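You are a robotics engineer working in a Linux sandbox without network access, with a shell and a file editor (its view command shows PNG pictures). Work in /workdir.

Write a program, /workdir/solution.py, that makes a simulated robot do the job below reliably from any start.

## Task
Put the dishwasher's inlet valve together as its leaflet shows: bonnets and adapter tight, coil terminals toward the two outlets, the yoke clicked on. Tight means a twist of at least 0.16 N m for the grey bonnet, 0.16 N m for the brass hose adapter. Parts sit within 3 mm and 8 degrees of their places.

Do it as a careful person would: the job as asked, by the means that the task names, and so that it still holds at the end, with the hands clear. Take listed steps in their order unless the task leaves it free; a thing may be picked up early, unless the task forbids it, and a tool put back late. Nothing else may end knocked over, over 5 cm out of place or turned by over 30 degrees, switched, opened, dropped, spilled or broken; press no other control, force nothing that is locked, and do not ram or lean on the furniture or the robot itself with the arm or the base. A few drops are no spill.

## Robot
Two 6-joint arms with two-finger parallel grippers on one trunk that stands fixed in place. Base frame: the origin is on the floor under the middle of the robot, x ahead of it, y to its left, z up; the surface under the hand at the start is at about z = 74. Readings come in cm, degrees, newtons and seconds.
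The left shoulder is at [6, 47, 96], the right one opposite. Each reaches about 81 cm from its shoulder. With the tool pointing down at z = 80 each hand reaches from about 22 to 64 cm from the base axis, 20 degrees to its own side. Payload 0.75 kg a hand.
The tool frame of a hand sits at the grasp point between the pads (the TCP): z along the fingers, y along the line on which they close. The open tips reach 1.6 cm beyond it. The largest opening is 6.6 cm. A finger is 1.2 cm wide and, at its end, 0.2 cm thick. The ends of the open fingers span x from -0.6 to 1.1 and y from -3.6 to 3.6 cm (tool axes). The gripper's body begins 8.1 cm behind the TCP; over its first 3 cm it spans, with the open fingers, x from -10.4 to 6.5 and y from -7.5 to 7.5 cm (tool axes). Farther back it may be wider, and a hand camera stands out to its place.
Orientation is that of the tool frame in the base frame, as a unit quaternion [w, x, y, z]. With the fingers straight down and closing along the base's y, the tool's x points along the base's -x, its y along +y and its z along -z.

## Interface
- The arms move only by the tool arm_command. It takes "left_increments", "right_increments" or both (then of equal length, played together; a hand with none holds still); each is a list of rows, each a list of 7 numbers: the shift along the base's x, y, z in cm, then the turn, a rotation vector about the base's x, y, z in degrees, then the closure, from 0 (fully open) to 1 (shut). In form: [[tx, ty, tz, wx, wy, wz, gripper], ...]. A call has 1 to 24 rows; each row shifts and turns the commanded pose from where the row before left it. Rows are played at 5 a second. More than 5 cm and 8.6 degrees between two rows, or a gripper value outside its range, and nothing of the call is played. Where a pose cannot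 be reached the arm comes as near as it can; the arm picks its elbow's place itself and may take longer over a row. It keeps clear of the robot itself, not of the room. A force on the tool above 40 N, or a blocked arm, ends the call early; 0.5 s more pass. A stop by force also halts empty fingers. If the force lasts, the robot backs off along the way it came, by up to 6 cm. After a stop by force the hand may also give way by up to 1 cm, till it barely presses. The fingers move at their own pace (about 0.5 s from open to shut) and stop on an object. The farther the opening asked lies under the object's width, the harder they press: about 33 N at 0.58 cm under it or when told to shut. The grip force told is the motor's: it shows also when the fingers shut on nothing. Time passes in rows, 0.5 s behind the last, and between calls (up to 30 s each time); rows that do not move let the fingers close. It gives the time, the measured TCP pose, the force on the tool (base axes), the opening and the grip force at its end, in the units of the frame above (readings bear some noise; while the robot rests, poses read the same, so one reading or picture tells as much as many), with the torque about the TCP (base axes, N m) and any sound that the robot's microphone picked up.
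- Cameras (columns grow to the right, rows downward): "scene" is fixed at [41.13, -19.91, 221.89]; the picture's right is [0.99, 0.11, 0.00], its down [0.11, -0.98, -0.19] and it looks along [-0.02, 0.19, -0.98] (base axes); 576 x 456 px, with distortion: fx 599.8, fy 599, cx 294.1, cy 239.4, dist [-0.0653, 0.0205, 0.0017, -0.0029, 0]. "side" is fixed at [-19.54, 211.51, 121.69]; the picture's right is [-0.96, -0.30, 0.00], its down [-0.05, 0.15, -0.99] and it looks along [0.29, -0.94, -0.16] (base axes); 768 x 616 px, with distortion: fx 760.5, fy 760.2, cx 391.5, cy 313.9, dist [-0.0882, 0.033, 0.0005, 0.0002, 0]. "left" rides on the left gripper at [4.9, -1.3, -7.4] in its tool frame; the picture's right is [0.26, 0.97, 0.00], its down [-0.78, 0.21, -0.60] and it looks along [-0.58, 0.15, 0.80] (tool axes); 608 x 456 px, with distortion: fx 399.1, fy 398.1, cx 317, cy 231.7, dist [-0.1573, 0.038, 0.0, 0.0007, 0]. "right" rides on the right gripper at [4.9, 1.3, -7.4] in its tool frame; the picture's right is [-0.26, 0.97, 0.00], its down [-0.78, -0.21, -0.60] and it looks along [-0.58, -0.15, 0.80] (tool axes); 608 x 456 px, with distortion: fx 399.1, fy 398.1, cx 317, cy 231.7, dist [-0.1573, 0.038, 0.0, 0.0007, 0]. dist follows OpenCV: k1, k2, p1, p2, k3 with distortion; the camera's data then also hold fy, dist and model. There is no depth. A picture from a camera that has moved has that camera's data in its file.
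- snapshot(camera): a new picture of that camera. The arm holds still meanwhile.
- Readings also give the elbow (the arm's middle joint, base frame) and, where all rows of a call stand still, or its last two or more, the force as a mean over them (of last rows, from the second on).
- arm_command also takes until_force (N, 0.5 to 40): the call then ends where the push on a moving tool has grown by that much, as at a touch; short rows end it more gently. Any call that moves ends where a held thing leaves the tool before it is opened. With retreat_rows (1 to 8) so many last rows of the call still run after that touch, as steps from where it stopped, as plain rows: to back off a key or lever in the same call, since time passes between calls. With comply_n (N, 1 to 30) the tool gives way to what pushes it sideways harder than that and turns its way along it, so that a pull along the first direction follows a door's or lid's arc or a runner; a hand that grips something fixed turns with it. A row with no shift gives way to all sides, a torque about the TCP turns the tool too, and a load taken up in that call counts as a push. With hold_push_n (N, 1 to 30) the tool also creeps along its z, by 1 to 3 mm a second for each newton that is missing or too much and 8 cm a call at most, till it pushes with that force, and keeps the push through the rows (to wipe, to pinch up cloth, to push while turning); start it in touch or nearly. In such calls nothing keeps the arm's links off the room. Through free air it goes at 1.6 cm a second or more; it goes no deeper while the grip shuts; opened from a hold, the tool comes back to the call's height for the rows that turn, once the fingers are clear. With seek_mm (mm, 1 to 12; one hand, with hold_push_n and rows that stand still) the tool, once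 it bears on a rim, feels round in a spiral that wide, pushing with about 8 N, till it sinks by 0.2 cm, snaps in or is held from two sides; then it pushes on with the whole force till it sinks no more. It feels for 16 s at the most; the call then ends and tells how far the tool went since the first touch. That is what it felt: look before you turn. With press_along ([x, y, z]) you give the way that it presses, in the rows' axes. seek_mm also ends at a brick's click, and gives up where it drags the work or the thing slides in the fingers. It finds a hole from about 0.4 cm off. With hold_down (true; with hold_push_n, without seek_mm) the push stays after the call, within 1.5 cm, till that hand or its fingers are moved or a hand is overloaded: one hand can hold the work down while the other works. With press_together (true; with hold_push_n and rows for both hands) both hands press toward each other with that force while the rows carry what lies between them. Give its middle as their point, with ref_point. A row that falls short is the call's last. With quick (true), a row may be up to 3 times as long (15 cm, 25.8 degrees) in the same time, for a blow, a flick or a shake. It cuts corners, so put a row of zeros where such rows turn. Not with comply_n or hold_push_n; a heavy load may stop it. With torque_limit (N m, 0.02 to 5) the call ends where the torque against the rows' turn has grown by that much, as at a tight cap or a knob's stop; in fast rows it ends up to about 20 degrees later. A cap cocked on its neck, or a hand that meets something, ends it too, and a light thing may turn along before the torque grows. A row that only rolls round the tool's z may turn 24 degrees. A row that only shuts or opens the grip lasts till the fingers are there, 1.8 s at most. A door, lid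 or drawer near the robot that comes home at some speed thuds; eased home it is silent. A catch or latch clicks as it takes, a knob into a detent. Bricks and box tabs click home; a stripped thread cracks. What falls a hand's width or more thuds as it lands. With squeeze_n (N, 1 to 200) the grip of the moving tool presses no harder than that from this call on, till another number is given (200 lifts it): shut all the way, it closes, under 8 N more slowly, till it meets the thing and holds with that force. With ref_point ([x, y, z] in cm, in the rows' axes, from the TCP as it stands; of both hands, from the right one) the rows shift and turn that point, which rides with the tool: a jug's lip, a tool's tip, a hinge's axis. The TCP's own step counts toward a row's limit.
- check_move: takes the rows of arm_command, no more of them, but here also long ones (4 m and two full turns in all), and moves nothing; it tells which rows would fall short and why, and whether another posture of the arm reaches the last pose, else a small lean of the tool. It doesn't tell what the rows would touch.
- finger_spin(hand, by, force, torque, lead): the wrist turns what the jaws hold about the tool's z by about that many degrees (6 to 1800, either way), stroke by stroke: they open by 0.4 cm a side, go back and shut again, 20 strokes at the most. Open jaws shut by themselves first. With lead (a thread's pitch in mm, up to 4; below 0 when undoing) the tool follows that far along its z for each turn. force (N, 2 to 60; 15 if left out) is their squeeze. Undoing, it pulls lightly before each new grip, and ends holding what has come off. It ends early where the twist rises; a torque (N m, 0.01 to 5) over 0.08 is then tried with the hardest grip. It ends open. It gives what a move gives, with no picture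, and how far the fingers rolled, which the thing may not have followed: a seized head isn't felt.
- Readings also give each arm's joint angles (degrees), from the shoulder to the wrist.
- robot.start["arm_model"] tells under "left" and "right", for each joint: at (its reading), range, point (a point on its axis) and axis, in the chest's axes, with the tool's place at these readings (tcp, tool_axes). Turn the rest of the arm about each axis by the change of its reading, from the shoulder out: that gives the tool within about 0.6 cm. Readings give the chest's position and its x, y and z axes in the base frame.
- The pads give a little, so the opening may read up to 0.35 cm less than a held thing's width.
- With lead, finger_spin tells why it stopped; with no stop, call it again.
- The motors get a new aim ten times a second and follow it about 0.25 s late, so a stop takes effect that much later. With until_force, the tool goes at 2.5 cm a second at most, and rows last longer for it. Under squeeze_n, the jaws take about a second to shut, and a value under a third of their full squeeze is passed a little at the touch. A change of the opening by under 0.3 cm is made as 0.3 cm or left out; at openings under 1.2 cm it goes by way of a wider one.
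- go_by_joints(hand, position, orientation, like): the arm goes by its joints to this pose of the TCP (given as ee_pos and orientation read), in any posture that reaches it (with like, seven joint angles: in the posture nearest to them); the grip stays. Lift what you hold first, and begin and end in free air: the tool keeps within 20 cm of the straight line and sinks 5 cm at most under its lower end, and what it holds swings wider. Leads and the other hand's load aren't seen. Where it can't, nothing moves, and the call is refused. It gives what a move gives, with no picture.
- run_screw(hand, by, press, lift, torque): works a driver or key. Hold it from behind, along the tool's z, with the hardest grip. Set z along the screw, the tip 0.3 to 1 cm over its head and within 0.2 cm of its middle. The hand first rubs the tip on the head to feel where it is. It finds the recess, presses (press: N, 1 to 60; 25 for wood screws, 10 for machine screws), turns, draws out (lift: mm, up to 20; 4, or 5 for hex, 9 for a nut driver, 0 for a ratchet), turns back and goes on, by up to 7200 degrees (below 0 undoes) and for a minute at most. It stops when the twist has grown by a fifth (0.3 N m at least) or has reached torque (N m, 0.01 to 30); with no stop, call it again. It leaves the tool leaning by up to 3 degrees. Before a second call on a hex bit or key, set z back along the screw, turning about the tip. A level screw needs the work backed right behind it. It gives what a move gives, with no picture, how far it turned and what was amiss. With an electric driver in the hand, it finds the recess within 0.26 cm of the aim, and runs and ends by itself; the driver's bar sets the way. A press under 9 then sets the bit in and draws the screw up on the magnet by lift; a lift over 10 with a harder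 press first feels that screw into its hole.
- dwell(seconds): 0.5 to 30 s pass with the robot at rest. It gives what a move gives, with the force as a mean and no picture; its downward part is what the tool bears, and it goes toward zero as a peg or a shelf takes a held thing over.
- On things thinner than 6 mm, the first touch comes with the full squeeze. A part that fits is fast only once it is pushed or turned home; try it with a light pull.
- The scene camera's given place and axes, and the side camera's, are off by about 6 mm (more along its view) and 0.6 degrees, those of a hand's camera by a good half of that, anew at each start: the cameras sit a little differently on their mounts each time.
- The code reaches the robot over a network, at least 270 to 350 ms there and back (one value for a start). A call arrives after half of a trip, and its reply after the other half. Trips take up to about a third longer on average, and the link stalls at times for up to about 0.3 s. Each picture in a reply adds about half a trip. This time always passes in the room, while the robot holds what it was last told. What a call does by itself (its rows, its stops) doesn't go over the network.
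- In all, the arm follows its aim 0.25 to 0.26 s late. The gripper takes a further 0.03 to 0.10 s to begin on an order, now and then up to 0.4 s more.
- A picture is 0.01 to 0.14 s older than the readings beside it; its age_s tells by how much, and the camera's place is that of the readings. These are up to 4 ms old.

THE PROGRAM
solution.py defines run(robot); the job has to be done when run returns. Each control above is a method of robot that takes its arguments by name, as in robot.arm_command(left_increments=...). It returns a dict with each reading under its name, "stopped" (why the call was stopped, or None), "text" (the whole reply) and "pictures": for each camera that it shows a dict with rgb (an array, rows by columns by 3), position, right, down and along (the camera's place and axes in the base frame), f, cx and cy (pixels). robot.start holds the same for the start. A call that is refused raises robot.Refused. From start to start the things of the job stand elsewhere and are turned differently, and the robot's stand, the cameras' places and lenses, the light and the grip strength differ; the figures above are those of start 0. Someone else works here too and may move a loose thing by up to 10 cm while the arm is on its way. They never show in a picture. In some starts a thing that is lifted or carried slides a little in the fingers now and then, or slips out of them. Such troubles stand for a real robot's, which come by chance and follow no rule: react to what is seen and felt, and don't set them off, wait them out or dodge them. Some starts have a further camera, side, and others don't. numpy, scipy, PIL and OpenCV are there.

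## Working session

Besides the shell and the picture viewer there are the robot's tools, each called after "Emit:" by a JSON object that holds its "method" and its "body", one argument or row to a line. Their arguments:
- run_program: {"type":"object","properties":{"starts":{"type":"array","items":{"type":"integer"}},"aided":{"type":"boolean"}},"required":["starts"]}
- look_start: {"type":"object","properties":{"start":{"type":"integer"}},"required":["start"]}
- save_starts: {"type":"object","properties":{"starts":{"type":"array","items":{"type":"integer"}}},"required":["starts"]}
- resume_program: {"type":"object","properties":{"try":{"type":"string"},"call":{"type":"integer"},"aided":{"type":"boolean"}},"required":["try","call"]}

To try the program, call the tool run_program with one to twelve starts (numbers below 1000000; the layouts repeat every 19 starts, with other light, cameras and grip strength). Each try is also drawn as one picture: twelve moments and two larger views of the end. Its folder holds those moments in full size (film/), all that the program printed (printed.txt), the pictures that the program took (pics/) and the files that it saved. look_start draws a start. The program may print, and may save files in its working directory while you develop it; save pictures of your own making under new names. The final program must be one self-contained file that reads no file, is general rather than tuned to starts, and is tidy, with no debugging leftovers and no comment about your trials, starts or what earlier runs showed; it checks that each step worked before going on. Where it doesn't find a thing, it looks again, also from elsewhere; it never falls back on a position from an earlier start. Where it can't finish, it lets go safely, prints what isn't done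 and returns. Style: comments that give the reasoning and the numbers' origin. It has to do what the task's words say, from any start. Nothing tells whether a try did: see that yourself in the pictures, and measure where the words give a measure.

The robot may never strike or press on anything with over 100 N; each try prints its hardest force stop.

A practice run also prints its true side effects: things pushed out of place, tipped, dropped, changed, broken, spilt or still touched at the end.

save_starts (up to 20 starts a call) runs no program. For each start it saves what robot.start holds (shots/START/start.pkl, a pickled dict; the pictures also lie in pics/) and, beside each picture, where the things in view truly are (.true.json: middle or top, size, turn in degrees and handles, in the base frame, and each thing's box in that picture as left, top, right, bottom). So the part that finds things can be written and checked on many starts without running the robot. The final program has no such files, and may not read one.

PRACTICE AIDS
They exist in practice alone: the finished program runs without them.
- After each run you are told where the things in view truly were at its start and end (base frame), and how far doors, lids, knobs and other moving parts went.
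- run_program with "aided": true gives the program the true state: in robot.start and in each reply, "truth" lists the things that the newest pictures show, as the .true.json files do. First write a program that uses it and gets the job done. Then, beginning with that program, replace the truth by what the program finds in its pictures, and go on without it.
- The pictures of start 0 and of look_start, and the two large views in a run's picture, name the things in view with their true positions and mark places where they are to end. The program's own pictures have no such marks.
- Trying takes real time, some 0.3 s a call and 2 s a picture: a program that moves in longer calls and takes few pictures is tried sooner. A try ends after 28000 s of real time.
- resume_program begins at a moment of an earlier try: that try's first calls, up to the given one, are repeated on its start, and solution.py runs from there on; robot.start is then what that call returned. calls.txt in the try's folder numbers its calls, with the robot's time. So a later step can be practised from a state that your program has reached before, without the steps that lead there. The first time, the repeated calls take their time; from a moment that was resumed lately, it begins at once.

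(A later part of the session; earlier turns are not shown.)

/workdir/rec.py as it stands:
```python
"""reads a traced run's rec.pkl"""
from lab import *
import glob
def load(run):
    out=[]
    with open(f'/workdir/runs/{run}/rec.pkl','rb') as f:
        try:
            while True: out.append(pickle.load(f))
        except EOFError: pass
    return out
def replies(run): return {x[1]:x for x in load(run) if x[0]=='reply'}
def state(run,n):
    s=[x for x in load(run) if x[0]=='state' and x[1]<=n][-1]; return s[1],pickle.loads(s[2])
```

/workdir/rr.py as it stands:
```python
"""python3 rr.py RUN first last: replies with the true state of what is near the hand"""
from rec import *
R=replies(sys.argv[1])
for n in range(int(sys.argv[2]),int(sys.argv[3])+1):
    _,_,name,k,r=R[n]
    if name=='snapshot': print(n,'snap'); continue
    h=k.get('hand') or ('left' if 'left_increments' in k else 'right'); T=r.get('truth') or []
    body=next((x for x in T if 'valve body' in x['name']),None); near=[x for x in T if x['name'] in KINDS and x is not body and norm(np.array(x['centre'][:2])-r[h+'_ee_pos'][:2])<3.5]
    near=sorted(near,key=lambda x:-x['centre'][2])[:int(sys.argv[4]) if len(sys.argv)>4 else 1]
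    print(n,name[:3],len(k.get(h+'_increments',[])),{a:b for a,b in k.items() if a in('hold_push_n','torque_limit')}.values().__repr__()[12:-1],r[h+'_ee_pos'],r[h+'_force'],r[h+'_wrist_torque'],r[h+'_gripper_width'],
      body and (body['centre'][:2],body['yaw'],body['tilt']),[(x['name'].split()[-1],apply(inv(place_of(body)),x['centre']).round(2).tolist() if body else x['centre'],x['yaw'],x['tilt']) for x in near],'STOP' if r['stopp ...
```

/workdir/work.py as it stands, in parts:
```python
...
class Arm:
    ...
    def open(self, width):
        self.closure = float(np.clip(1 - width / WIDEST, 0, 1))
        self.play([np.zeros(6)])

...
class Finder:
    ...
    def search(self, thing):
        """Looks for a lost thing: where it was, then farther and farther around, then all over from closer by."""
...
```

View /workdir/v/a.png

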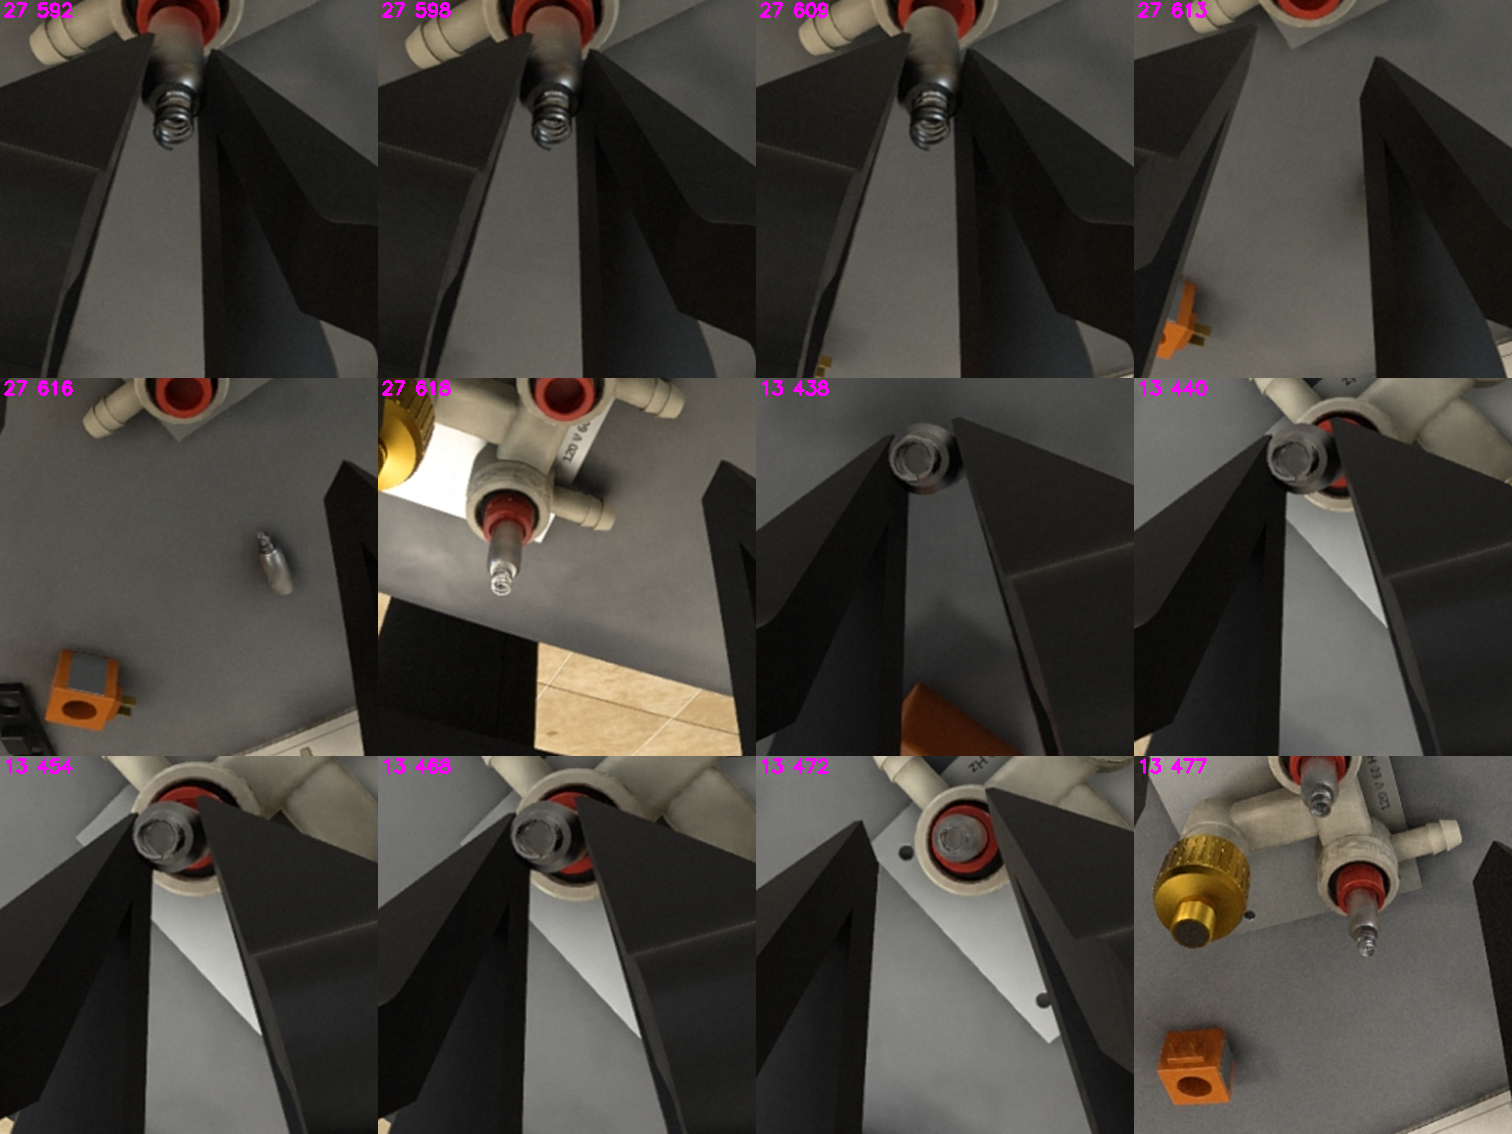

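```bash
cd /workdir; for d in runs/039_*; do echo $d $(stat -c %y $d/log.txt | cut -c12-19) $(stat -c %y $d/pics/$(ls $d/pics | head -12 | tail -1) | cut -c12-19) $(tail -1 $d/printed.txt); done; awk -F'[][]' '$2>=200 && $2<=225 || $2>=268 && $2<=285' runs/039_start25/log.txt | grep -v 'valve body' | cut -c1-150; python3 rr.py 039_start25 208 213;  python3 rr.py 039_start25 274 279; awk -F'[][]' '$2>=1040 && $2<=1125' runs/039_start27/log.txt | grep -v 'valve body' | cut -c1-150
```

```text
runs/039_start10 00:47:20 00:00:00 calls 862 pics 190 t 2467.3 cpu 65 MB 240
runs/039_start12 00:47:20 00:00:00 calls 1159 pics 244 t 3607.7 cpu 68 MB 278
runs/039_start13 00:47:20 00:00:00 calls 995 pics 218 t 3074.4 cpu 68 MB 270
runs/039_start14 00:47:20 00:00:00 calls 1085 pics 235 t 3370.3 cpu 67 MB 266
runs/039_start16 00:47:20 00:00:00 calls 803 pics 186 t 2425.9 cpu 57 MB 243
runs/039_start18 00:47:20 00:00:00 calls 913 pics 206 t 2684.5 cpu 56 MB 242
runs/039_start19 00:47:20 00:00:00 calls 5500 pics 423 t 12571.9 cpu 127 MB 241
runs/039_start20 00:47:20 00:00:00 calls 1012 pics 222 t 3214.4 cpu 66 MB 255
runs/039_start22 00:47:20 00:00:00 calls 963 pics 222 t 2853.2 cpu 61 MB 242
runs/039_start25 00:47:20 00:00:00 calls 1048 pics 238 t 3160.0 cpu 81 MB 254
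runs/039_start27 00:47:20 00:00:00 calls 1153 pics 252 t 3575.4 cpu 66 MB 263
runs/039_start36 00:47:20 00:00:00 calls 788 pics 183 t 2385.6 cpu 63 MB 268
  [202] aimed [ 0.7 -0.8  2.6]
  [203] restrictor True s0.79v0.94 d [ 0.  -0.1  0.1] err[3.7 3.7 0.8] tilt 0/0
  [208] aimed [ 0.6 -0.3  3. ]
  [209] restrictor True s0.79v0.94 d [ 0.  -0.1  0.1] err[3.4 3.3 1.1] tilt 0/0
  [210] aimed [ 0.3 -0.1 -0.8]
  [211] restrictor True s0.75v0.94 d [ 0.  -0.   0.1] err[4.2 3.5 0.5] tilt 0/0
  [212] down 1.0 [ 0.7 -0.7  4.3] F [ 0.  -0.8  1.9]
!! [212] Setback: the restrictor didn't enter its seat.
  [214] restrictor True s0.77v0.94 d [0.  0.1 0. ] err[4.3 3.4 0.7] tilt 2/0
 [214] to insert
  [216] restrictor True s0.74v0.93 d [ 0.  0. -0.] err[3.6 3.6 0.9] tilt 0/1
  [221] aimed [ 0.5 -0.5  1.1]
  [222] restrictor True s0.78v0.94 d [ 0.  -0.1  0.1] err[4.  3.6 1.2] tilt 0/2
  [223] down 1.0 [-0.   0.1  1. ] F [-2.7  5.3  2.1]
 [223] inserted [-0.    5.39  4.65] true [-0.06  5.45  5.2 ] t2 y-161 body[35.5, -9.0] 2.0
  [269] aimed [-0.2  1.  -2.7]
  [270] strainer True s0.88v0.92 d [ 0. -0.  0.] err[ 3.1  4.3 -0.2] tilt 1/1
  [275] aimed [-0.2 -0.4  0.8]
  [276] strainer True s0.87v0.92 d [0. 0. 0.] err[3.4 3.7 0.4] tilt 1/1
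  [277] down 1.4 [ 0.7 -1.6  8.3] F [ 0.6 -0.8  3. ]
!! [277] Setback: the strainer didn't enter its seat.
  [279] strainer True s0.86v0.92 d [-0.1  0.1 -0. ] err[3.5 4.4 0.4] tilt 1/0
 [279] to insert
  [281] strainer True s0.84v0.92 d [ 0.  0. -0.] err[ 3.8  3.9 -0.4] tilt 0/0
208 arm 14 [] [35.19, -4.82, 81.98] [1.7, -2.8, 1.3] [0.05, 0.04, 0.01] 1.84 ([35.5, -9.0], 2.0, 0) [('restrictor', [0.04, 5.45, 6.4], -159.0, 0)] 
209 snap
210 arm 14 [] [35.16, -4.8, 81.59] [2.6, -4.5, 0.7] [0.08, 0.04, 0.04] 1.84 ([35.5, -9.0], 2.0, 0) [('restrictor', [-0.06, 5.45, 6.1], -159.0, 0)] 
211 snap
212 arm 17 [] [35.2, -4.86, 81.1] [0.0, -0.8, 1.9] [0.08, 0.02, 0.07] 1.84 ([35.5, -9.0], 2.0, 0) [('restrictor', [0.04, 5.35, 5.6], -159.0, 1)] 
213 arm 8 [] [35.14, -4.71, 84.53] [0.2, -2.2, -3.5] [-0.04, -0.07, 0.0] 1.84 ([35.5, -9.0], 2.0, 0) [('restrictor', [-0.05, 5.55, 9.0], -159.0, 0)] 
274 arm 14 [] [34.8, -4.72, 81.87] [4.3, -8.0, -0.7] [0.08, 0.03, 0.0] 1.84 ([35.5, -9.0], 2.0, 0) [('strainer', [-0.15, 5.56, 6.1], -100.0, 1)] 
275 arm 14 [] [34.83, -4.82, 82.4] [5.2, -9.7, 0.1] [0.08, 0.03, 0.02] 1.84 ([35.5, -9.0], 2.0, 0) [('strainer', [-0.06, 5.45, 6.6], -100.0, 1)] 
276 snap
277 arm 18 [] [34.92, -4.94, 81.75] [0.6, -0.8, 3.0] [0.04, 0.1, 0.02] 1.84 ([35.5, -9.0], 2.0, 0) [('strainer', [0.04, 5.25, 6.0], -100.0, 0)] 
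278 arm 8 [] [34.93, -4.94, 85.39] [-0.1, -1.7, -3.5] [-0.03, -0.1, 0.01] 1.84 ([35.5, -9.0], 2.0, 0) [('strainer', [0.04, 5.25, 9.6], -100.0, 0)] 
279 snap
  [1040] aimed [-0.6  2.   3. ]
  [1041] yoke True s0.78v0.98 d [ 0.   0.  -2.7] err[-4.6  6.2  0.3] tilt 0/1
  [1046] aimed [ 1.6 -0.1 -0.1]
  [1047] yoke True s0.81v0.97 d [ 0.  -0.  -0.1] err[-4.   5.9  0.6] tilt 0/1
!! [1049] Setback: the yoke slipped out of the fingers.
 [1050] to relocate yoke [37.11  5.57 85.25]
  [1055] yoke True s0.38v1.02 s0.43v0.91 d [-0.5  0.6 -2.2] err[-4.2 30.2 -3.3] tilt 5/40
  [1057] yoke True s0.66v0.62 d [ 0.4  2.8 -5. ] err[-3.9 32.9 -8.4] tilt 2/40
 [1057] relocated yoke lost=False [36.71  6.49 81.81] err[-3.9 32.9 -8.4] tilt 2/40
 [1057] to grip yoke left at [36.71  6.49 81.81] tilt 2 pitch 0
  [1060] yoke True s0.68v0.47 d [ 0.7  0.  -1.3] err[-3.2 32.9 -9.7] tilt 2/40
  [1062] aimed [ 0.7 -0.  -0.9]
  [1063] yoke True s0.54v0.48 s0.57v0.48 d [ 0.3  0.1 -0.6] err[ -2.8  33.  -10.3] tilt 2/40
  [1064] down 1.2 [ 2.5 -3.1  7.8] F [ 1.  -1.5  9.3]
!! [1064] Setback: the fingers didn't get down to the yoke.
 [1065] to grip yoke left at [36.82  6.5  81.62] tilt 2 pitch 0
  [1068] yoke True s0.58v0.32 s0.57v0.78 d [-0.3 -1.9 -0.1] err[-2.2 33.1 -9.4] tilt 2/35
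  [1070] aimed [ 0.8 -0.1  0.3]
  [1071] yoke None s0.37v0.32 s0.39v0.24 d [0. 0. 0.] err[-2.1 33.  -9.4] tilt 2/35
  [1072] down 1.2 [ 1.5 -1.8  7.6] F [-0.8  0.5  9.8]
!! [1072] Setback: the fingers didn't get down to the yoke.
 [1073] to grip yoke left at [36.79  6.3  81.62] tilt 2 pitch 0
  [1077] yoke None s0.31v0.32 s0.35v0.30 d [0. 0. 0.] err[-2.2 34.  -9.3] tilt 2/34
  [1081] aimed [-0.5  0.   0.4]
  [1082] yoke True s0.61v0.40 s0.65v0.41 d [ 1.2  0.7 -4.6] err[ -1.   34.8 -14. ] tilt 2/34
  [1083] aimed [-0.1 -0.9 -0.6]
  [1084] yoke True s0.57v0.39 s0.63v0.40 d [0.2 0.1 0.1] err[ -0.8  35.  -14. ] tilt 2/34
  [1085] down 2.0 [-0.8  0.5 -0.8] F [0.4 1.9 2. ]
  [1086] shut 0.0
!! [1086] Setback: the fingers didn't close squarely on the yoke.
 [1088] to grip yoke left at [36.93  6.4  81.15] tilt 2 pitch 0
  [1092] yoke True s0.45v0.30 s0.29v0.28 d [-0.7  0.7 -1. ] err[ 12.8 108.2  61. ] tilt 2/0
  [1094] aimed [ 0.7  0.1 -0.1]
  [1095] yoke None s0.30v0.25 s0.29v0.18 d [0. 0. 0.] err[ 12.8 108.2  61. ] tilt 2/0
  [1096] down 2.0 [ 0.7  0.2 -0.6] F [ 0.9 -1.6  3.2]
  [1097] shut 0.0
!! [1097] Setback: the fingers didn't close squarely on the yoke.
 [1099] to grip yoke left at [36.68  6.72 81.05] tilt 2 pitch 0
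  [1103] yoke True s0.25v0.25 s0.41v0.72 d [ 2.7 -1.5  7.5] err[ 15.5 106.7  68.5] tilt 4/0
  [1106] aimed [ 0.4 -0.  -1. ]
  [1107] yoke False s0.36v0.78 s0.32v0.79 d [0. 0. 0.] err[ 15.5 106.7  68.5] tilt 4/0
!! [1107] Setback: the yoke isn't where it should be.
 [1108] to relocate yoke [36.95  6.57 81.8 ]
  [1111] yoke False s0.33v0.46 s0.37v0.75 d [0. 0. 0.] err[ 15.5 106.7  68.5] tilt 4/0
  [1113] yoke False s0.31v0.73 s0.34v1.30 d [0. 0. 0.] err[ 15.5 106.7  68.5] tilt 4/0
 [1123] find yoke True [34.98 -3.42 74.96] err[-4.2  6.8  0.1] tilt 0/0
 [1123] relocated yoke lost=False [34.98 -3.42 74.96] err[-4.2  6.8  0.1] tilt 0/0
 [1123] to grip yoke left at [34.98 -3.42 74.96] tilt 0 pitch 0
```

```bash
cd /workdir; python3 - <<'EOF'
import glob,re,numpy as np
# in-hand checks: accepted wide matches and real slides
for f in sorted(glob.glob('runs/03[69]_*/log.txt')):
    held=None; prev=None
    for l in open(f):
        m=re.search(r'gripped ([a-z ]+) (left|right)',l)
        if m: held=m[1]; prev=None
        if re.search(r'inserted|\] set down|slipped|roll |slid body',l): held=None
        m=re.search(r'\] ([a-z ]+) True (.*) d \[(.*?)\] err\[(.*?)\]',l)
        if m and m[1]==held:
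            d=np.array(m[3].split(),float); e=np.array(m[4].split(),float); s=m[2]
            if np.abs(d).max()>2 or prev and abs(e[2]-prev[1][2])>2: print(f.split('/')[1],l.strip()[:110],'| before',prev and (prev[0][:5],prev[1][2]))
            prev=(s,e)
EOF
awk -F'[][]' '$2>=385 && $2<=500' runs/039_start27/log.txt | grep -v 'valve body' | cut -c1-150 | head -70
```

```text
036_start1 [111] bonnet True s0.73v0.82 d [-0.5 -2.6 -1.7] err[-2.1  0.2 -1.8] tilt 105/107 | before None
036_start1 [124] bonnet True s0.72v1.16 d [-16.1 -12.3  -0.2] err[-0.8 -0.4 -0.2] tilt 0/0 | before ('s0.65', np.float64(-1.7))
036_start1 [225] adapter True s0.76v1.02 d [ 6.4 10.5 -0. ] err[-1.3  0.9 -0. ] tilt 0/0 | before ('s0.72', np.float64(-0.5))
036_start1 [638] bonnet True s0.85v0.58 d [ 17.9 -16.8  -0. ] err[-0.7  2.5 -0. ] tilt 0/0 | before ('s0.71', np.float64(-0.3))
036_start1 [1002] yoke True s0.80v0.73 d [-0.   0.  -2.4] err[-1.1  3.4  0.4] tilt 1/1 | before ('s0.83', np.float64(-0.3))
036_start11 [193] adapter True s0.76v1.09 d [-7.3  3.5  0. ] err[-5.5  1.4  0. ] tilt 0/0 | before ('s0.68', np.float64(-0.5))
036_start11 [453] bonnet True s0.76v1.10 d [ 3.  23.4 -0.1] err[-5.2  2.3 -0.1] tilt 0/0 | before ('s0.66', np.float64(-0.3))
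036_start11 [618] bonnet True s0.65v0.78 d [-2.9  0.2  1.9] err[-4.3  1.4  1.2] tilt 110/110 | before None
036_start11 [621] bonnet True s0.79v0.78 d [0.  0.  0.1] err[-4.9  1.2 -1.1] tilt 18/18 | before ('s0.65', np.float64(1.2))
036_start11 [628] bonnet True s0.64v1.07 d [-0.3 22.4 -0.1] err[-5.8  2.  -0.1] tilt 0/0 | before ('s0.73', np.float64(-0.2))
036_start11 [761] blue coil True s0.61v1.02 s0.74v1.04 d [-0.1  0.2 -7.6] err[-5.5  1.6  0.3] tilt 1/1 | before ('s0.63', np.float64(0.2))
036_start15 [414] bonnet True s0.84v1.11 d [-9.6 18.1 -0.2] err[-0.4 -0.8 -0.2] tilt 0/0 | before ('s0.71', np.float64(-0.3))
036_start15 [585] bonnet True s0.57v1.22 s0.58v1.15 d [ 1.9 -2.5  0. ] err[-3.4  0.3  0.6] tilt 107/107 | before ('s0.58', np.float64(1.5))
036_start15 [612] bonnet True s0.77v0.93 d [ 14.8 -17.8  -0.1] err[-1.4  0.1 -0.1] tilt 0/0 | before ('s0.72', np.float64(-0.9))
036_start15 [796] blue coil True s0.71v1.03 d [-0.1 -0.  -4.6] err[-1.5  1.3  0.3] tilt 2/1 | before ('s0.74', np.float64(0.1))
036_start17 [610] bonnet True s0.83v1.19 d [ 10.3 -20.8  -0.1] err[-3.8 -2.5 -0.1] tilt 0/0 | before ('s0.74', np.float64(-0.7))
036_start17 [751] bonnet True s0.78v0.94 d [-9.2 16.7 -0.1] err[-3.3 -2.5 -0.1] tilt 0/0 | before ('s0.68', np.float64(0.2))
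036_start17 [890] orange coil True s0.70v1.07 d [ 0.2 -0.2 -3.6] err[-3.7 -1.8  0.6] tilt 3/4 | before ('s0.76', np.float64(0.3))
036_start2 [402] plunger True s0.55v0.92 s0.55v1.00 s0.33v0.99 d [ 0.3 -0.1 -2.6] err[-5.4  4.8 -2.4] tilt 4/0 | before None
036_start2 [438] bonnet True s0.73v0.96 d [-7.7 21.2 -0.1] err[-5.1  4.1 -0.1] tilt 0/0 | before ('s0.62', np.float64(-1.2))
036_start2 [560] bonnet True s0.63v1.15 d [-2.3 -2.   0.1] err[-6.   2.8  0.7] tilt 107/107 | before ('s0.73', np.float64(1.0))
036_start2 [587] bonnet True s0.82v1.19 d [19.6  4.5 -0.1] err[-5.3  3.2 -0.1] tilt 0/0 | before ('s0.70', np.float64(-1.3))
036_start2 [714] blue coil True s0.50v1.04 s0.71v1.04 d [ 0.1 -0.1 -5.1] err[-4.3  2.6 -0.3] tilt 1/1 | before ('s0.69', np.float64(-0.2))
036_start2 [766] orange coil True s0.73v0.99 d [ 1.5 -0.1 -2.1] err[15.9  2.8 -3. ] tilt 90/89 | before ('s0.61', np.float64(-3.1))
036_start2 [770] orange coil True s0.75v1.01 d [-0.2 -0.  -0. ] err[15.5  3.  -0.4] tilt 90/90 | before ('s0.73', np.float64(-3.0))
036_start2 [775] orange coil True s0.62v1.05 d [-2.7 -0.2  0.1] err[13.1  3.1  0.2] tilt 90/90 | before ('s0.75', np.float64(-0.4))
036_start2 [849] orange coil True s0.60v1.00 s0.60v1.00 s0.60v1.00 d [ 0.1  0.1 -0.1] err[-4.   2.7 14.5] tilt 91/89 | before ('s0.53', np.float64(0.7))
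036_start2 [860] orange coil True s0.55v1.21 s0.50v0.95 s0.51v0.94 d [ 0.9 -0.3  1.3] err[-1.4  3.2  7.6] tilt 90/90 | before ('s0.62', np.float64(15.2))
036_start2 [1174] orange coil True s0.39v1.08 s0.46v1.12 s0.46v1.13 d [ 1.7  0.5 -1.8] err[-0.4  4.3  6.3] tilt 89/88 | before ('s0.66', np.float64(-0.1))
036_start2 [1179] orange coil True s0.74v1.13 d [-2.2 -0.2  0. ] err[-2.8  3.4  0.2] tilt 90/90 | before ('s0.39', np.float64(6.3))
036_start2 [1541] orange coil True s0.45v1.06 s0.64v1.07 d [ 0.4  0.3 -5. ] err[-3.2  3.   0.7] tilt 90/90 | before ('s0.63', np.float64(0.4))
036_start3 [535] bonnet True s0.75v1.03 d [-6.6 20.3 -0.1] err[ 1.6  2.5 -0.1] tilt 0/0 | before ('s0.65', np.float64(-0.6))
036_start3 [677] bonnet True s0.67v0.93 d [ 0.9 -1.1 -2.2] err[ 2.4  0.6 -0.2] tilt 107/108 | before None
036_start3 [688] bonnet True s0.86v1.18 d [-15.3 -10.   -0.1] err[ 1.3  2.  -0.1] tilt 0/0 | before ('s0.60', np.float64(-0.5))
036_start4 [230] adapter True s0.75v1.09 d [-2.5 -3.4  0. ] err[-1.5 -7.6  0. ] tilt 0/0 | before ('s0.71', np.float64(0.3))
036_start5 [181] strainer True s0.86v0.92 d [ 2.8 -1.4  0.1] err[1.7 0.8 0.5] tilt 1/0 | before None
036_start5 [669] bonnet True s0.70v1.20 d [11.9 10.6 -0.2] err[-2.1  0.9 -0.2] tilt 0/0 | before ('s0.54', np.float64(0.7))
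036_start5 [820] bonnet True s0.78v1.17 d [  9.8 -20.5  -0.1] err[ 1.9  0.4 -0.1] tilt 0/0 | before ('s0.67', np.float64(-0.3))
036_start6 [570] diaphragm True s0.58v0.79 s0.69v0.89 s0.71v0.87 d [-0.7  0.2 11.8] err[ 2.3  2.7 12.1] tilt 5/2 | before ('s0.62', np.float64(-0.0))
036_start6 [576] diaphragm True s0.17v0.64 s0.54v0.99 s0.54v0.99 d [10.5  2.3  2. ] err[3.  3.5 0.3] tilt 92/92 | before ('s0.70', np.float64(11.0))
036_start6 [761] bonnet True s0.66v1.00 d [11.2 19.9 -0.1] err[ 2.7  2.1 -0.1] tilt 0/0 | before ('s0.61', np.float64(-0.9))
036_start6 [882] bonnet True s0.77v1.17 d [-23.1  -0.3  -0.2] err[ 2.4  1.  -0.2] tilt 0/0 | before ('s0.51', np.float64(-0.4))
036_start7 [304] diaphragm True s0.79v0.93 d [-2.6  0.1 -0.1] err[-10.3   2.6  -0.1] tilt 1/1 | before None
036_start7 [447] bonnet True s0.68v1.09 d [ 7.4 18.3 -0.1] err[-10.4   3.7  -0.1] tilt 0/0 | before ('s0.59', np.float64(-0.3))
036_start7 [592] bonnet True s0.67v1.18 d [ -5.4 -18.2  -0.1] err[-8.2  2.7 -0.1] tilt 0/0 | before ('s0.67', np.float64(-0.9))
036_start8 [445] bonnet True s0.88v0.99 d [ 12.1 -13.9  -0.1] err[-7.1  4.1 -0.1] tilt 0/0 | before ('s0.55', np.float64(-0.7))
036_start8 [571] bonnet True s0.68v0.81 d [ 0.6 -2.2  0. ] err[-6.5  5.4  0.4] tilt 106/106 | before None
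036_start8 [582] bonnet True s0.90v1.00 d [ 17.7 -13.3  -0.1] err[-7.1  4.2 -0.1] tilt 0/0 | before ('s0.59', np.float64(-0.2))
036_start8 [839] orange coil True s0.80v1.06 d [1.7 3.9 0.1] err[-3.1  4.4  0.1] tilt 0/0 | before ('s0.74', np.float64(0.8))
036_start9 [297] adapter True s0.74v1.09 d [-4.  -0.8  0. ] err[ 7.  -8.6  0. ] tilt 0/0 | before ('s0.66', np.float64(0.0))
036_start9 [594] bonnet True s0.75v1.09 d [-4.9 17.9 -0.1] err[ 7.4 -9.  -0.1] tilt 0/0 | before ('s0.68', np.float64(-0.9))
036_start9 [732] bonnet True s0.69v0.94 d [-6.3 19.6 -0.1] err[  7.4 -10.2  -0.1] tilt 0/0 | before ('s0.62', np.float64(-0.3))
036_start9 [911] blue coil True s0.75v1.13 d [-2.  -2.6 -0. ] err[ 4.  -7.5  0.2] tilt 90/90 | before ('s0.63', np.float64(0.5))
036_start9 [1007] orange coil True s0.75v1.00 d [-0.   0.  -2.6] err[ 3.8 -7.7  0.8] tilt 2/2 | before ('s0.69', np.float64(-0.2))
036_start9 [1010] orange coil True s0.78v1.00 d [ 0.1  0.  -3.7] err[ 3.3 -7.5  0.8] tilt 1/0 | before ('s0.75', np.float64(0.8))
036_start9 [1033] orange coil True s0.71v1.02 d [ 0.1 -0.2 -4.3] err[ 5.6 -9.4  0.3] tilt 0/0 | before ('s0.71', np.float64(0.9))
039_start10 [411] bonnet True s0.83v1.19 d [  4.7 -16.4  -0.1] err[ 2.2  3.3 -0.1] tilt 0/0 | before ('s0.62', np.float64(-1.0))
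039_start10 [557] bonnet True s0.78v1.20 d [ 6.9 19.7 -0.1] err[ 4.4  2.8 -0.1] tilt 0/0 | before ('s0.72', np.float64(-1.0))
039_start12 [196] strainer True s0.91v0.95 d [ 0.   0.  -2.1] err[-6.4 -4.1  0.2] tilt 0/0 | before ('s0.90', np.float64(0.2))
039_start12 [604] bonnet True s0.69v0.79 d [ 0.5 -2.1 -0.3] err[-2.8 -6.1  0.1] tilt 106/107 | before None
039_start12 [617] bonnet True s0.70v1.21 d [ 8.6 16.9 -0.1] err[-2.5 -4.6 -0.1] tilt 0/0 | before ('s0.62', np.float64(-0.9))
039_start12 [782] bonnet True s0.78v1.21 d [ 7.7 20.8 -0.1] err[-2.7 -4.9 -0.1] tilt 0/0 | before ('s0.63', np.float64(-1.4))
039_start12 [998] blue coil True s0.79v1.33 d [ 0.8 -2.3  0. ] err[-9.6 -2.4  0. ] tilt 0/0 | before ('s0.73', np.float64(0.9))
039_start12 [1113] yoke True s0.68v0.66 d [-0.1 -0.6 -3. ] err[-6.3 -4.5  1.2] tilt 5/2 | before ('s0.72', np.float64(-0.8))
039_start13 [216] adapter True s0.76v1.09 d [-2.5  0.6  0. ] err[-3.9  3.7  0. ] tilt 0/0 | before ('s0.72', np.float64(-0.7))
039_start13 [499] bonnet True s0.63v0.80 d [ 0.1  0.  -0.1] err[-3.5  4.4 -0.9] tilt 20/20 | before ('s0.65', np.float64(1.2))
039_start13 [509] bonnet True s0.77v1.21 d [ -2.2 -24.1  -0.1] err[-3.   4.  -0.1] tilt 0/0 | before ('s0.55', np.float64(-0.5))
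039_start13 [673] bonnet True s0.74v1.20 d [3.2 0.7 0. ] err[-3.4  3.8  0.6] tilt 107/107 | before ('s0.56', np.float64(1.9))
039_start13 [697] bonnet True s0.80v1.20 d [ -5.7 -18.5  -0.1] err[-2.7  3.1 -0.1] tilt 0/0 | before ('s0.53', np.float64(-1.4))
039_start14 [310] adapter True s0.70v1.08 d [ 0.4 -8.2  0.1] err[3.6 0.6 0.1] tilt 0/0 | before ('s0.64', np.float64(0.5))
039_start14 [627] bonnet True s0.72v1.21 d [10.4 19.4 -0.1] err[ 4.5  0.9 -0.1] tilt 0/0 | before ('s0.62', np.float64(-0.4))
039_start14 [813] bonnet True s0.80v1.21 d [  5.  -14.3  -0.1] err[ 4.8  1.4 -0.1] tilt 0/0 | before ('s0.57', np.float64(-0.5))
039_start16 [184] adapter True s0.71v1.10 d [-4.1  0.9  0. ] err[24.2  2.8  0. ] tilt 0/0 | before ('s0.71', np.float64(0.0))
039_start16 [456] bonnet True s0.87v1.20 d [ 11.5 -19.2  -0.1] err[23.4  2.4 -0.1] tilt 0/0 | before ('s0.65', np.float64(0.0))
039_start16 [597] bonnet True s0.83v1.21 d [-4.2 16.4 -0.1] err[23.3  2.8 -0.1] tilt 0/0 | before ('s0.60', np.float64(-1.1))
039_start16 [753] orange coil True s0.70v0.99 d [-0.1  0.1 -3.2] err[23.4  2.4  0.3] tilt 4/5 | before ('s0.76', np.float64(0.5))
039_start18 [470] bonnet True s0.82v1.21 d [-5.7 23.7 -0.1] err[ 4.   7.5 -0.1] tilt 0/0 | before ('s0.66', np.float64(-0.7))
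039_start18 [663] bonnet True s0.82v1.21 d [-4.  19.1 -0.1] err[ 4.   6.6 -0.1] tilt 0/0 | before ('s0.63', np.float64(-0.5))
039_start18 [802] blue coil True s0.58v1.06 s0.67v1.19 s0.70v1.16 d [-0.2 -0.2 -0.9] err[4.4 4.4 2.7] tilt 0/3 | before ('s0.65', np.float64(-0.6))
039_start19 [144] strainer True s0.87v0.96 d [ 2.2 -0.2  0. ] err[-1.3 -5.5  0.6] tilt 1/0 | before None
039_start19 [395] bonnet True s0.80v1.18 d [10.9 12.3 -0.2] err[-1.4 -4.3 -0.2] tilt 0/0 | before ('s0.57', np.float64(0.4))
039_start19 [582] bonnet True s0.72v1.17 d [ 2.5 21.  -0.2] err[-1.9 -4.3 -0.2] tilt 0/0 | before ('s0.63', np.float64(0.1))
039_start20 [134] bonnet True s0.85v1.19 d [-16.  -14.4  -0.1] err[-1.2  3.  -0.1] tilt 0/0 | before ('s0.63', np.float64(0.5))
039_start20 [507] plunger True s0.64v0.95 d [-0.2  0.4 -2.4] err[-1.9  2.9 -1.4] tilt 2/1 | before ('s0.59', np.float64(-0.8))
039_start20 [737] bonnet True s0.72v1.20 d [ -8.9 -18.1  -0.2] err[-1.7  2.4 -0.2] tilt 0/0 | before ('s0.70', np.float64(-0.6))
039_start20 [889] blue coil True s0.63v1.11 d [ 0.7 -0.1 -2.9] err[-2.2  2.5 -0. ] tilt 1/1 | before ('s0.59', np.float64(0.8))
039_start22 [478] bonnet True s0.83v1.21 d [ 1.1 21.5 -0.1] err[ 1.3  2.7 -0.1] tilt 0/0 | before ('s0.72', np.float64(-0.3))
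039_start22 [600] bonnet True s0.81v1.42 d [-5.4  5.8 -0.3] err[0.7 2.4 0.3] tilt 107/107 | before ('s0.70', np.float64(-0.1))
039_start22 [634] bonnet True s0.89v1.21 d [-4.8 18.9 -0.1] err[ 1.1  1.9 -0.1] tilt 0/0 | before ('s0.66', np.float64(-0.7))
039_start25 [125] orange coil True s0.62v1.00 s0.56v1.04 s0.56v1.04 d [-0.1  0.1 -4.7] err[ 0.7  4.2 -0.6] tilt 3/4 | before ('s0.69', np.float64(-0.1))
039_start25 [159] blue coil True s0.83v1.30 d [-1.1 -3.   0. ] err[2.3 4.3 0. ] tilt 0/0 | before ('s0.67', np.float64(0.1))
039_start25 [471] diaphragm True s0.75v0.95 d [ 0.2 -0.3 -2.9] err[ 4.2  3.7 -0.6] tilt 1/1 | before ('s0.78', np.float64(0.0))
039_start25 [560] plunger True s0.66v0.97 d [ 0.6 -0.6 -2. ] err[ 4.4  2.9 -3.5] tilt 3/0 | before ('s0.66', np.float64(-0.7))
039_start25 [629] bonnet True s0.83v1.20 d [-9.5 19.  -0.2] err[ 3.7  5.  -0.2] tilt 0/0 | before ('s0.60', np.float64(-0.7))
039_start25 [647] bonnet True s0.49v0.97 s0.46v0.97 s0.51v0.97 d [ 0.7  0.1 -1.9] err[4.5 3.7 4.3] tilt 2/1 | before ('s0.77', np.float64(-0.5))
039_start25 [651] bonnet True s0.52v0.97 s0.73v0.98 d [-0.9 -0.  -5. ] err[ 3.9  3.6 -1. ] tilt 1/1 | before ('s0.49', np.float64(4.3))
039_start25 [782] bonnet True s0.79v1.21 d [ 8.2 13.4 -0.1] err[ 4.3  4.1 -0.1] tilt 0/0 | before ('s0.67', np.float64(-0.3))
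039_start25 [931] blue coil True s0.68v1.30 d [-0.1 -0.3 -3.4] err[4.4 4.1 2.1] tilt 0/2 | before ('s0.62', np.float64(1.0))
039_start25 [998] orange coil True s0.74v1.05 d [-0.   0.1 -2.6] err[4.3 5.  0.4] tilt 1/0 | before ('s0.72', np.float64(0.4))
039_start27 [207] adapter True s0.68v1.09 d [-2.9  5.5  0. ] err[-5.   6.5  0. ] tilt 0/0 | before ('s0.69', np.float64(-0.1))
039_start27 [479] diaphragm True s0.69v0.89 d [ 0.1 -0.  -2.7] err[-3.6  6.3 -0.6] tilt 0/0 | before ('s0.83', np.float64(-0.6))
039_start27 [598] plunger True s0.57v0.95 s0.66v0.87 s0.69v0.87 d [  1.5  -0.8 -10.7] err[ -3.2   6.5 -10.1] tilt 7/0 | before ('s0.61', np.float64(1.0))
039_start27 [603] plunger True s0.57v0.94 s0.57v0.94 s0.57v0.95 d [ 2.5 -1.6  1.1] err[ 0.6  4.1 -9.1] tilt 4/7 | before ('s0.57', np.float64(-10.1))
039_start27 [648] bonnet True s0.85v1.21 d [ 15.6 -15.6  -0.1] err[-6.2  6.5 -0.1] tilt 0/0 | before ('s0.66', np.float64(-0.8))
039_start27 [780] bonnet True s0.88v1.21 d [ 18.7 -15.4  -0.1] err[-6.3  5.8 -0.1] tilt 0/0 | before ('s0.66', np.float64(-0.6))
039_start27 [968] orange coil True s0.80v1.01 d [-0.3 -0.2 -4. ] err[-3.6  6.3  0.6] tilt 2/3 | before ('s0.74', np.float64(0.6))
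039_start27 [1003] orange coil True s0.67v1.04 d [-0.1 -0.2 -3. ] err[-4.9  6.4  0.2] tilt 4/2 | before ('s0.70', np.float64(0.6))
039_start27 [1041] yoke True s0.78v0.98 d [ 0.   0.  -2.7] err[-4.6  6.2  0.3] tilt 0/1 | before ('s0.79', np.float64(0.3))
039_start36 [467] bonnet True s0.67v0.66 d [-0.1  0.1 -1.4] err[-3.9  0.7 -1.9] tilt 20/21 | before ('s0.68', np.float64(0.3))
039_start36 [476] bonnet True s0.83v1.20 d [  6.1 -23.3  -0.2] err[-3.   0.7 -0.2] tilt 0/0 | before ('s0.64', np.float64(-1.4))
039_start36 [606] bonnet True s0.75v1.20 d [-5.6 14.5 -0.1] err[-3.1  0.4 -0.1] tilt 0/0 | before ('s0.72', np.float64(-1.0))
  [386] aimed [-1.8 -1.7  0. ]
  [387] diaphragm True s0.80v0.91 d [ 0.  -0.  -0.1] err[-4.   6.9 -0.9] tilt 0/0
  [392] aimed [2.2 1.2 1. ]
  [393] diaphragm True s0.83v0.91 d [ 0. -0. -0.] err[-3.7  5.9 -0.9] tilt 1/0
  [395] aimed [ 0.2 -0.3  0.5]
  [396] diaphragm True s0.82v0.91 d [ 0. -0. -0.] err[-4.   6.7 -0.8] tilt 0/1
  [401] aimed [ 0.4  0.1 -0.7]
  [402] diaphragm True s0.79v0.91 d [ 0. -0. -0.] err[-4.2  6.6 -0.5] tilt 1/1
  [407] aimed [ 1.4 -1.7  1.8]
  [408] diaphragm True s0.80v0.91 d [-0.1  0.1 -1.3] err[-4.   6.3 -0.7] tilt 0/1
  [413] aimed [-0.4 -2.1  0.5]
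  [414] diaphragm True s0.79v0.91 d [ 0. -0. -0.] err[-4.1  6.7 -0.4] tilt 0/1
  [415] down 1.1 [ 0.1 -2.9  4.5] F [-3.9  4.   6.2]
!! [415] Setback: the diaphragm didn't enter its seat.
  [417] diaphragm True s0.82v0.91 d [-0.   0.   0.1] err[-4.5  6.3 -0.2] tilt 1/1
 [417] to insert
  [419] diaphragm True s0.83v0.91 d [ 0.  -0.  -0.1] err[-3.3  6.8 -0.1] tilt 1/1
  [424] aimed [ 1.2 -0.7  1.6]
  [425] diaphragm True s0.80v0.91 d [ 0. -0. -0.] err[-4.1  6.7 -1. ] tilt 0/1
  [430] aimed [ 0.1 -2.6 -0.7]
  [431] diaphragm True s0.81v0.91 d [ 0. -0. -0.] err[-3.6  6.5 -0.1] tilt 0/1
  [436] aimed [0.7 0.7 1.3]
  [437] diaphragm True s0.84v0.91 d [0. 0. 0.] err[-4.1  6.7 -0.5] tilt 0/1
  [442] aimed [-1.   2.6 -1.7]
  [443] diaphragm True s0.79v0.91 d [ 0. -0. -0.] err[-3.7  5.9 -0.7] tilt 0/1
  [448] aimed [ 0.7 -0.8  1.2]
  [449] diaphragm True s0.80v0.88 d [-0.   0.  -0.1] err[-3.3  5.9  0.1] tilt 0/0
  [451] aimed [ 0.3 -0.1  0.8]
  [452] diaphragm True s0.81v0.88 d [-0.   0.  -0.1] err[-4.3  6.1  0.2] tilt 0/0
  [453] down 1.1 [ 0.7 -0.6  4.3] F [-2.9  3.2  7.1]
!! [453] Setback: the diaphragm didn't enter its seat.
  [455] diaphragm True s0.85v0.88 d [-0.1  0.  -0.7] err[-3.6  5.9 -0.2] tilt 1/1
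 [455] to insert
  [457] diaphragm True s0.84v0.88 d [ 0.  -0.  -0.1] err[-4.4  6.3 -0.2] tilt 1/1
  [462] aimed [ 0.2 -0.5  1.5]
  [463] diaphragm True s0.83v0.88 d [ 0. -0. -0.] err[-4.1  6.  -0.2] tilt 0/0
  [468] aimed [ 1.8 -1.8 -0.8]
  [469] diaphragm True s0.82v0.88 d [ 0. -0. -0.] err[-3.5  6.4  0.1] tilt 0/0
  [472] aimed [ 0.4 -0.   0.1]
  [473] diaphragm True s0.83v0.89 d [ 0. -0. -0.] err[-4.2  6.4 -0.6] tilt 0/1
  [478] aimed [-0.3 -0.8 -0.4]
  [479] diaphragm True s0.69v0.89 d [ 0.1 -0.  -2.7] err[-3.6  6.3 -0.6] tilt 0/0
  [484] aimed [ 0.2  0.6 -1.1]
  [485] diaphragm True s0.75v0.90 d [ 0.  -0.  -0.1] err[-3.4  6.2 -0.8] tilt 0/1
  [486] down 1.1 [ 1.2 -1.5  4.4] F [ 2.2 -3.3  5. ]
!! [486] Setback: the diaphragm didn't enter its seat.
  [488] diaphragm True s0.79v0.92 d [ 0.4 -0.3 -0.9] err[-3.5  6.1 -1. ] tilt 2/1
 [488] to set down
  [490] diaphragm True s0.78v0.91 d [ 0.1 -0.  -0.1] err[-4.1  7.5 -1.7] tilt 0/3
  [495] aimed [1.5 0.2 2.4]
  [496] diaphragm True s0.78v0.91 d [ 0. -0. -0.] err[-4.   7.  -1.1] tilt 0/3
  [497] down 0.8 [0.8 0.7 0.1] F [-0.1 -0.8  2.5]
```

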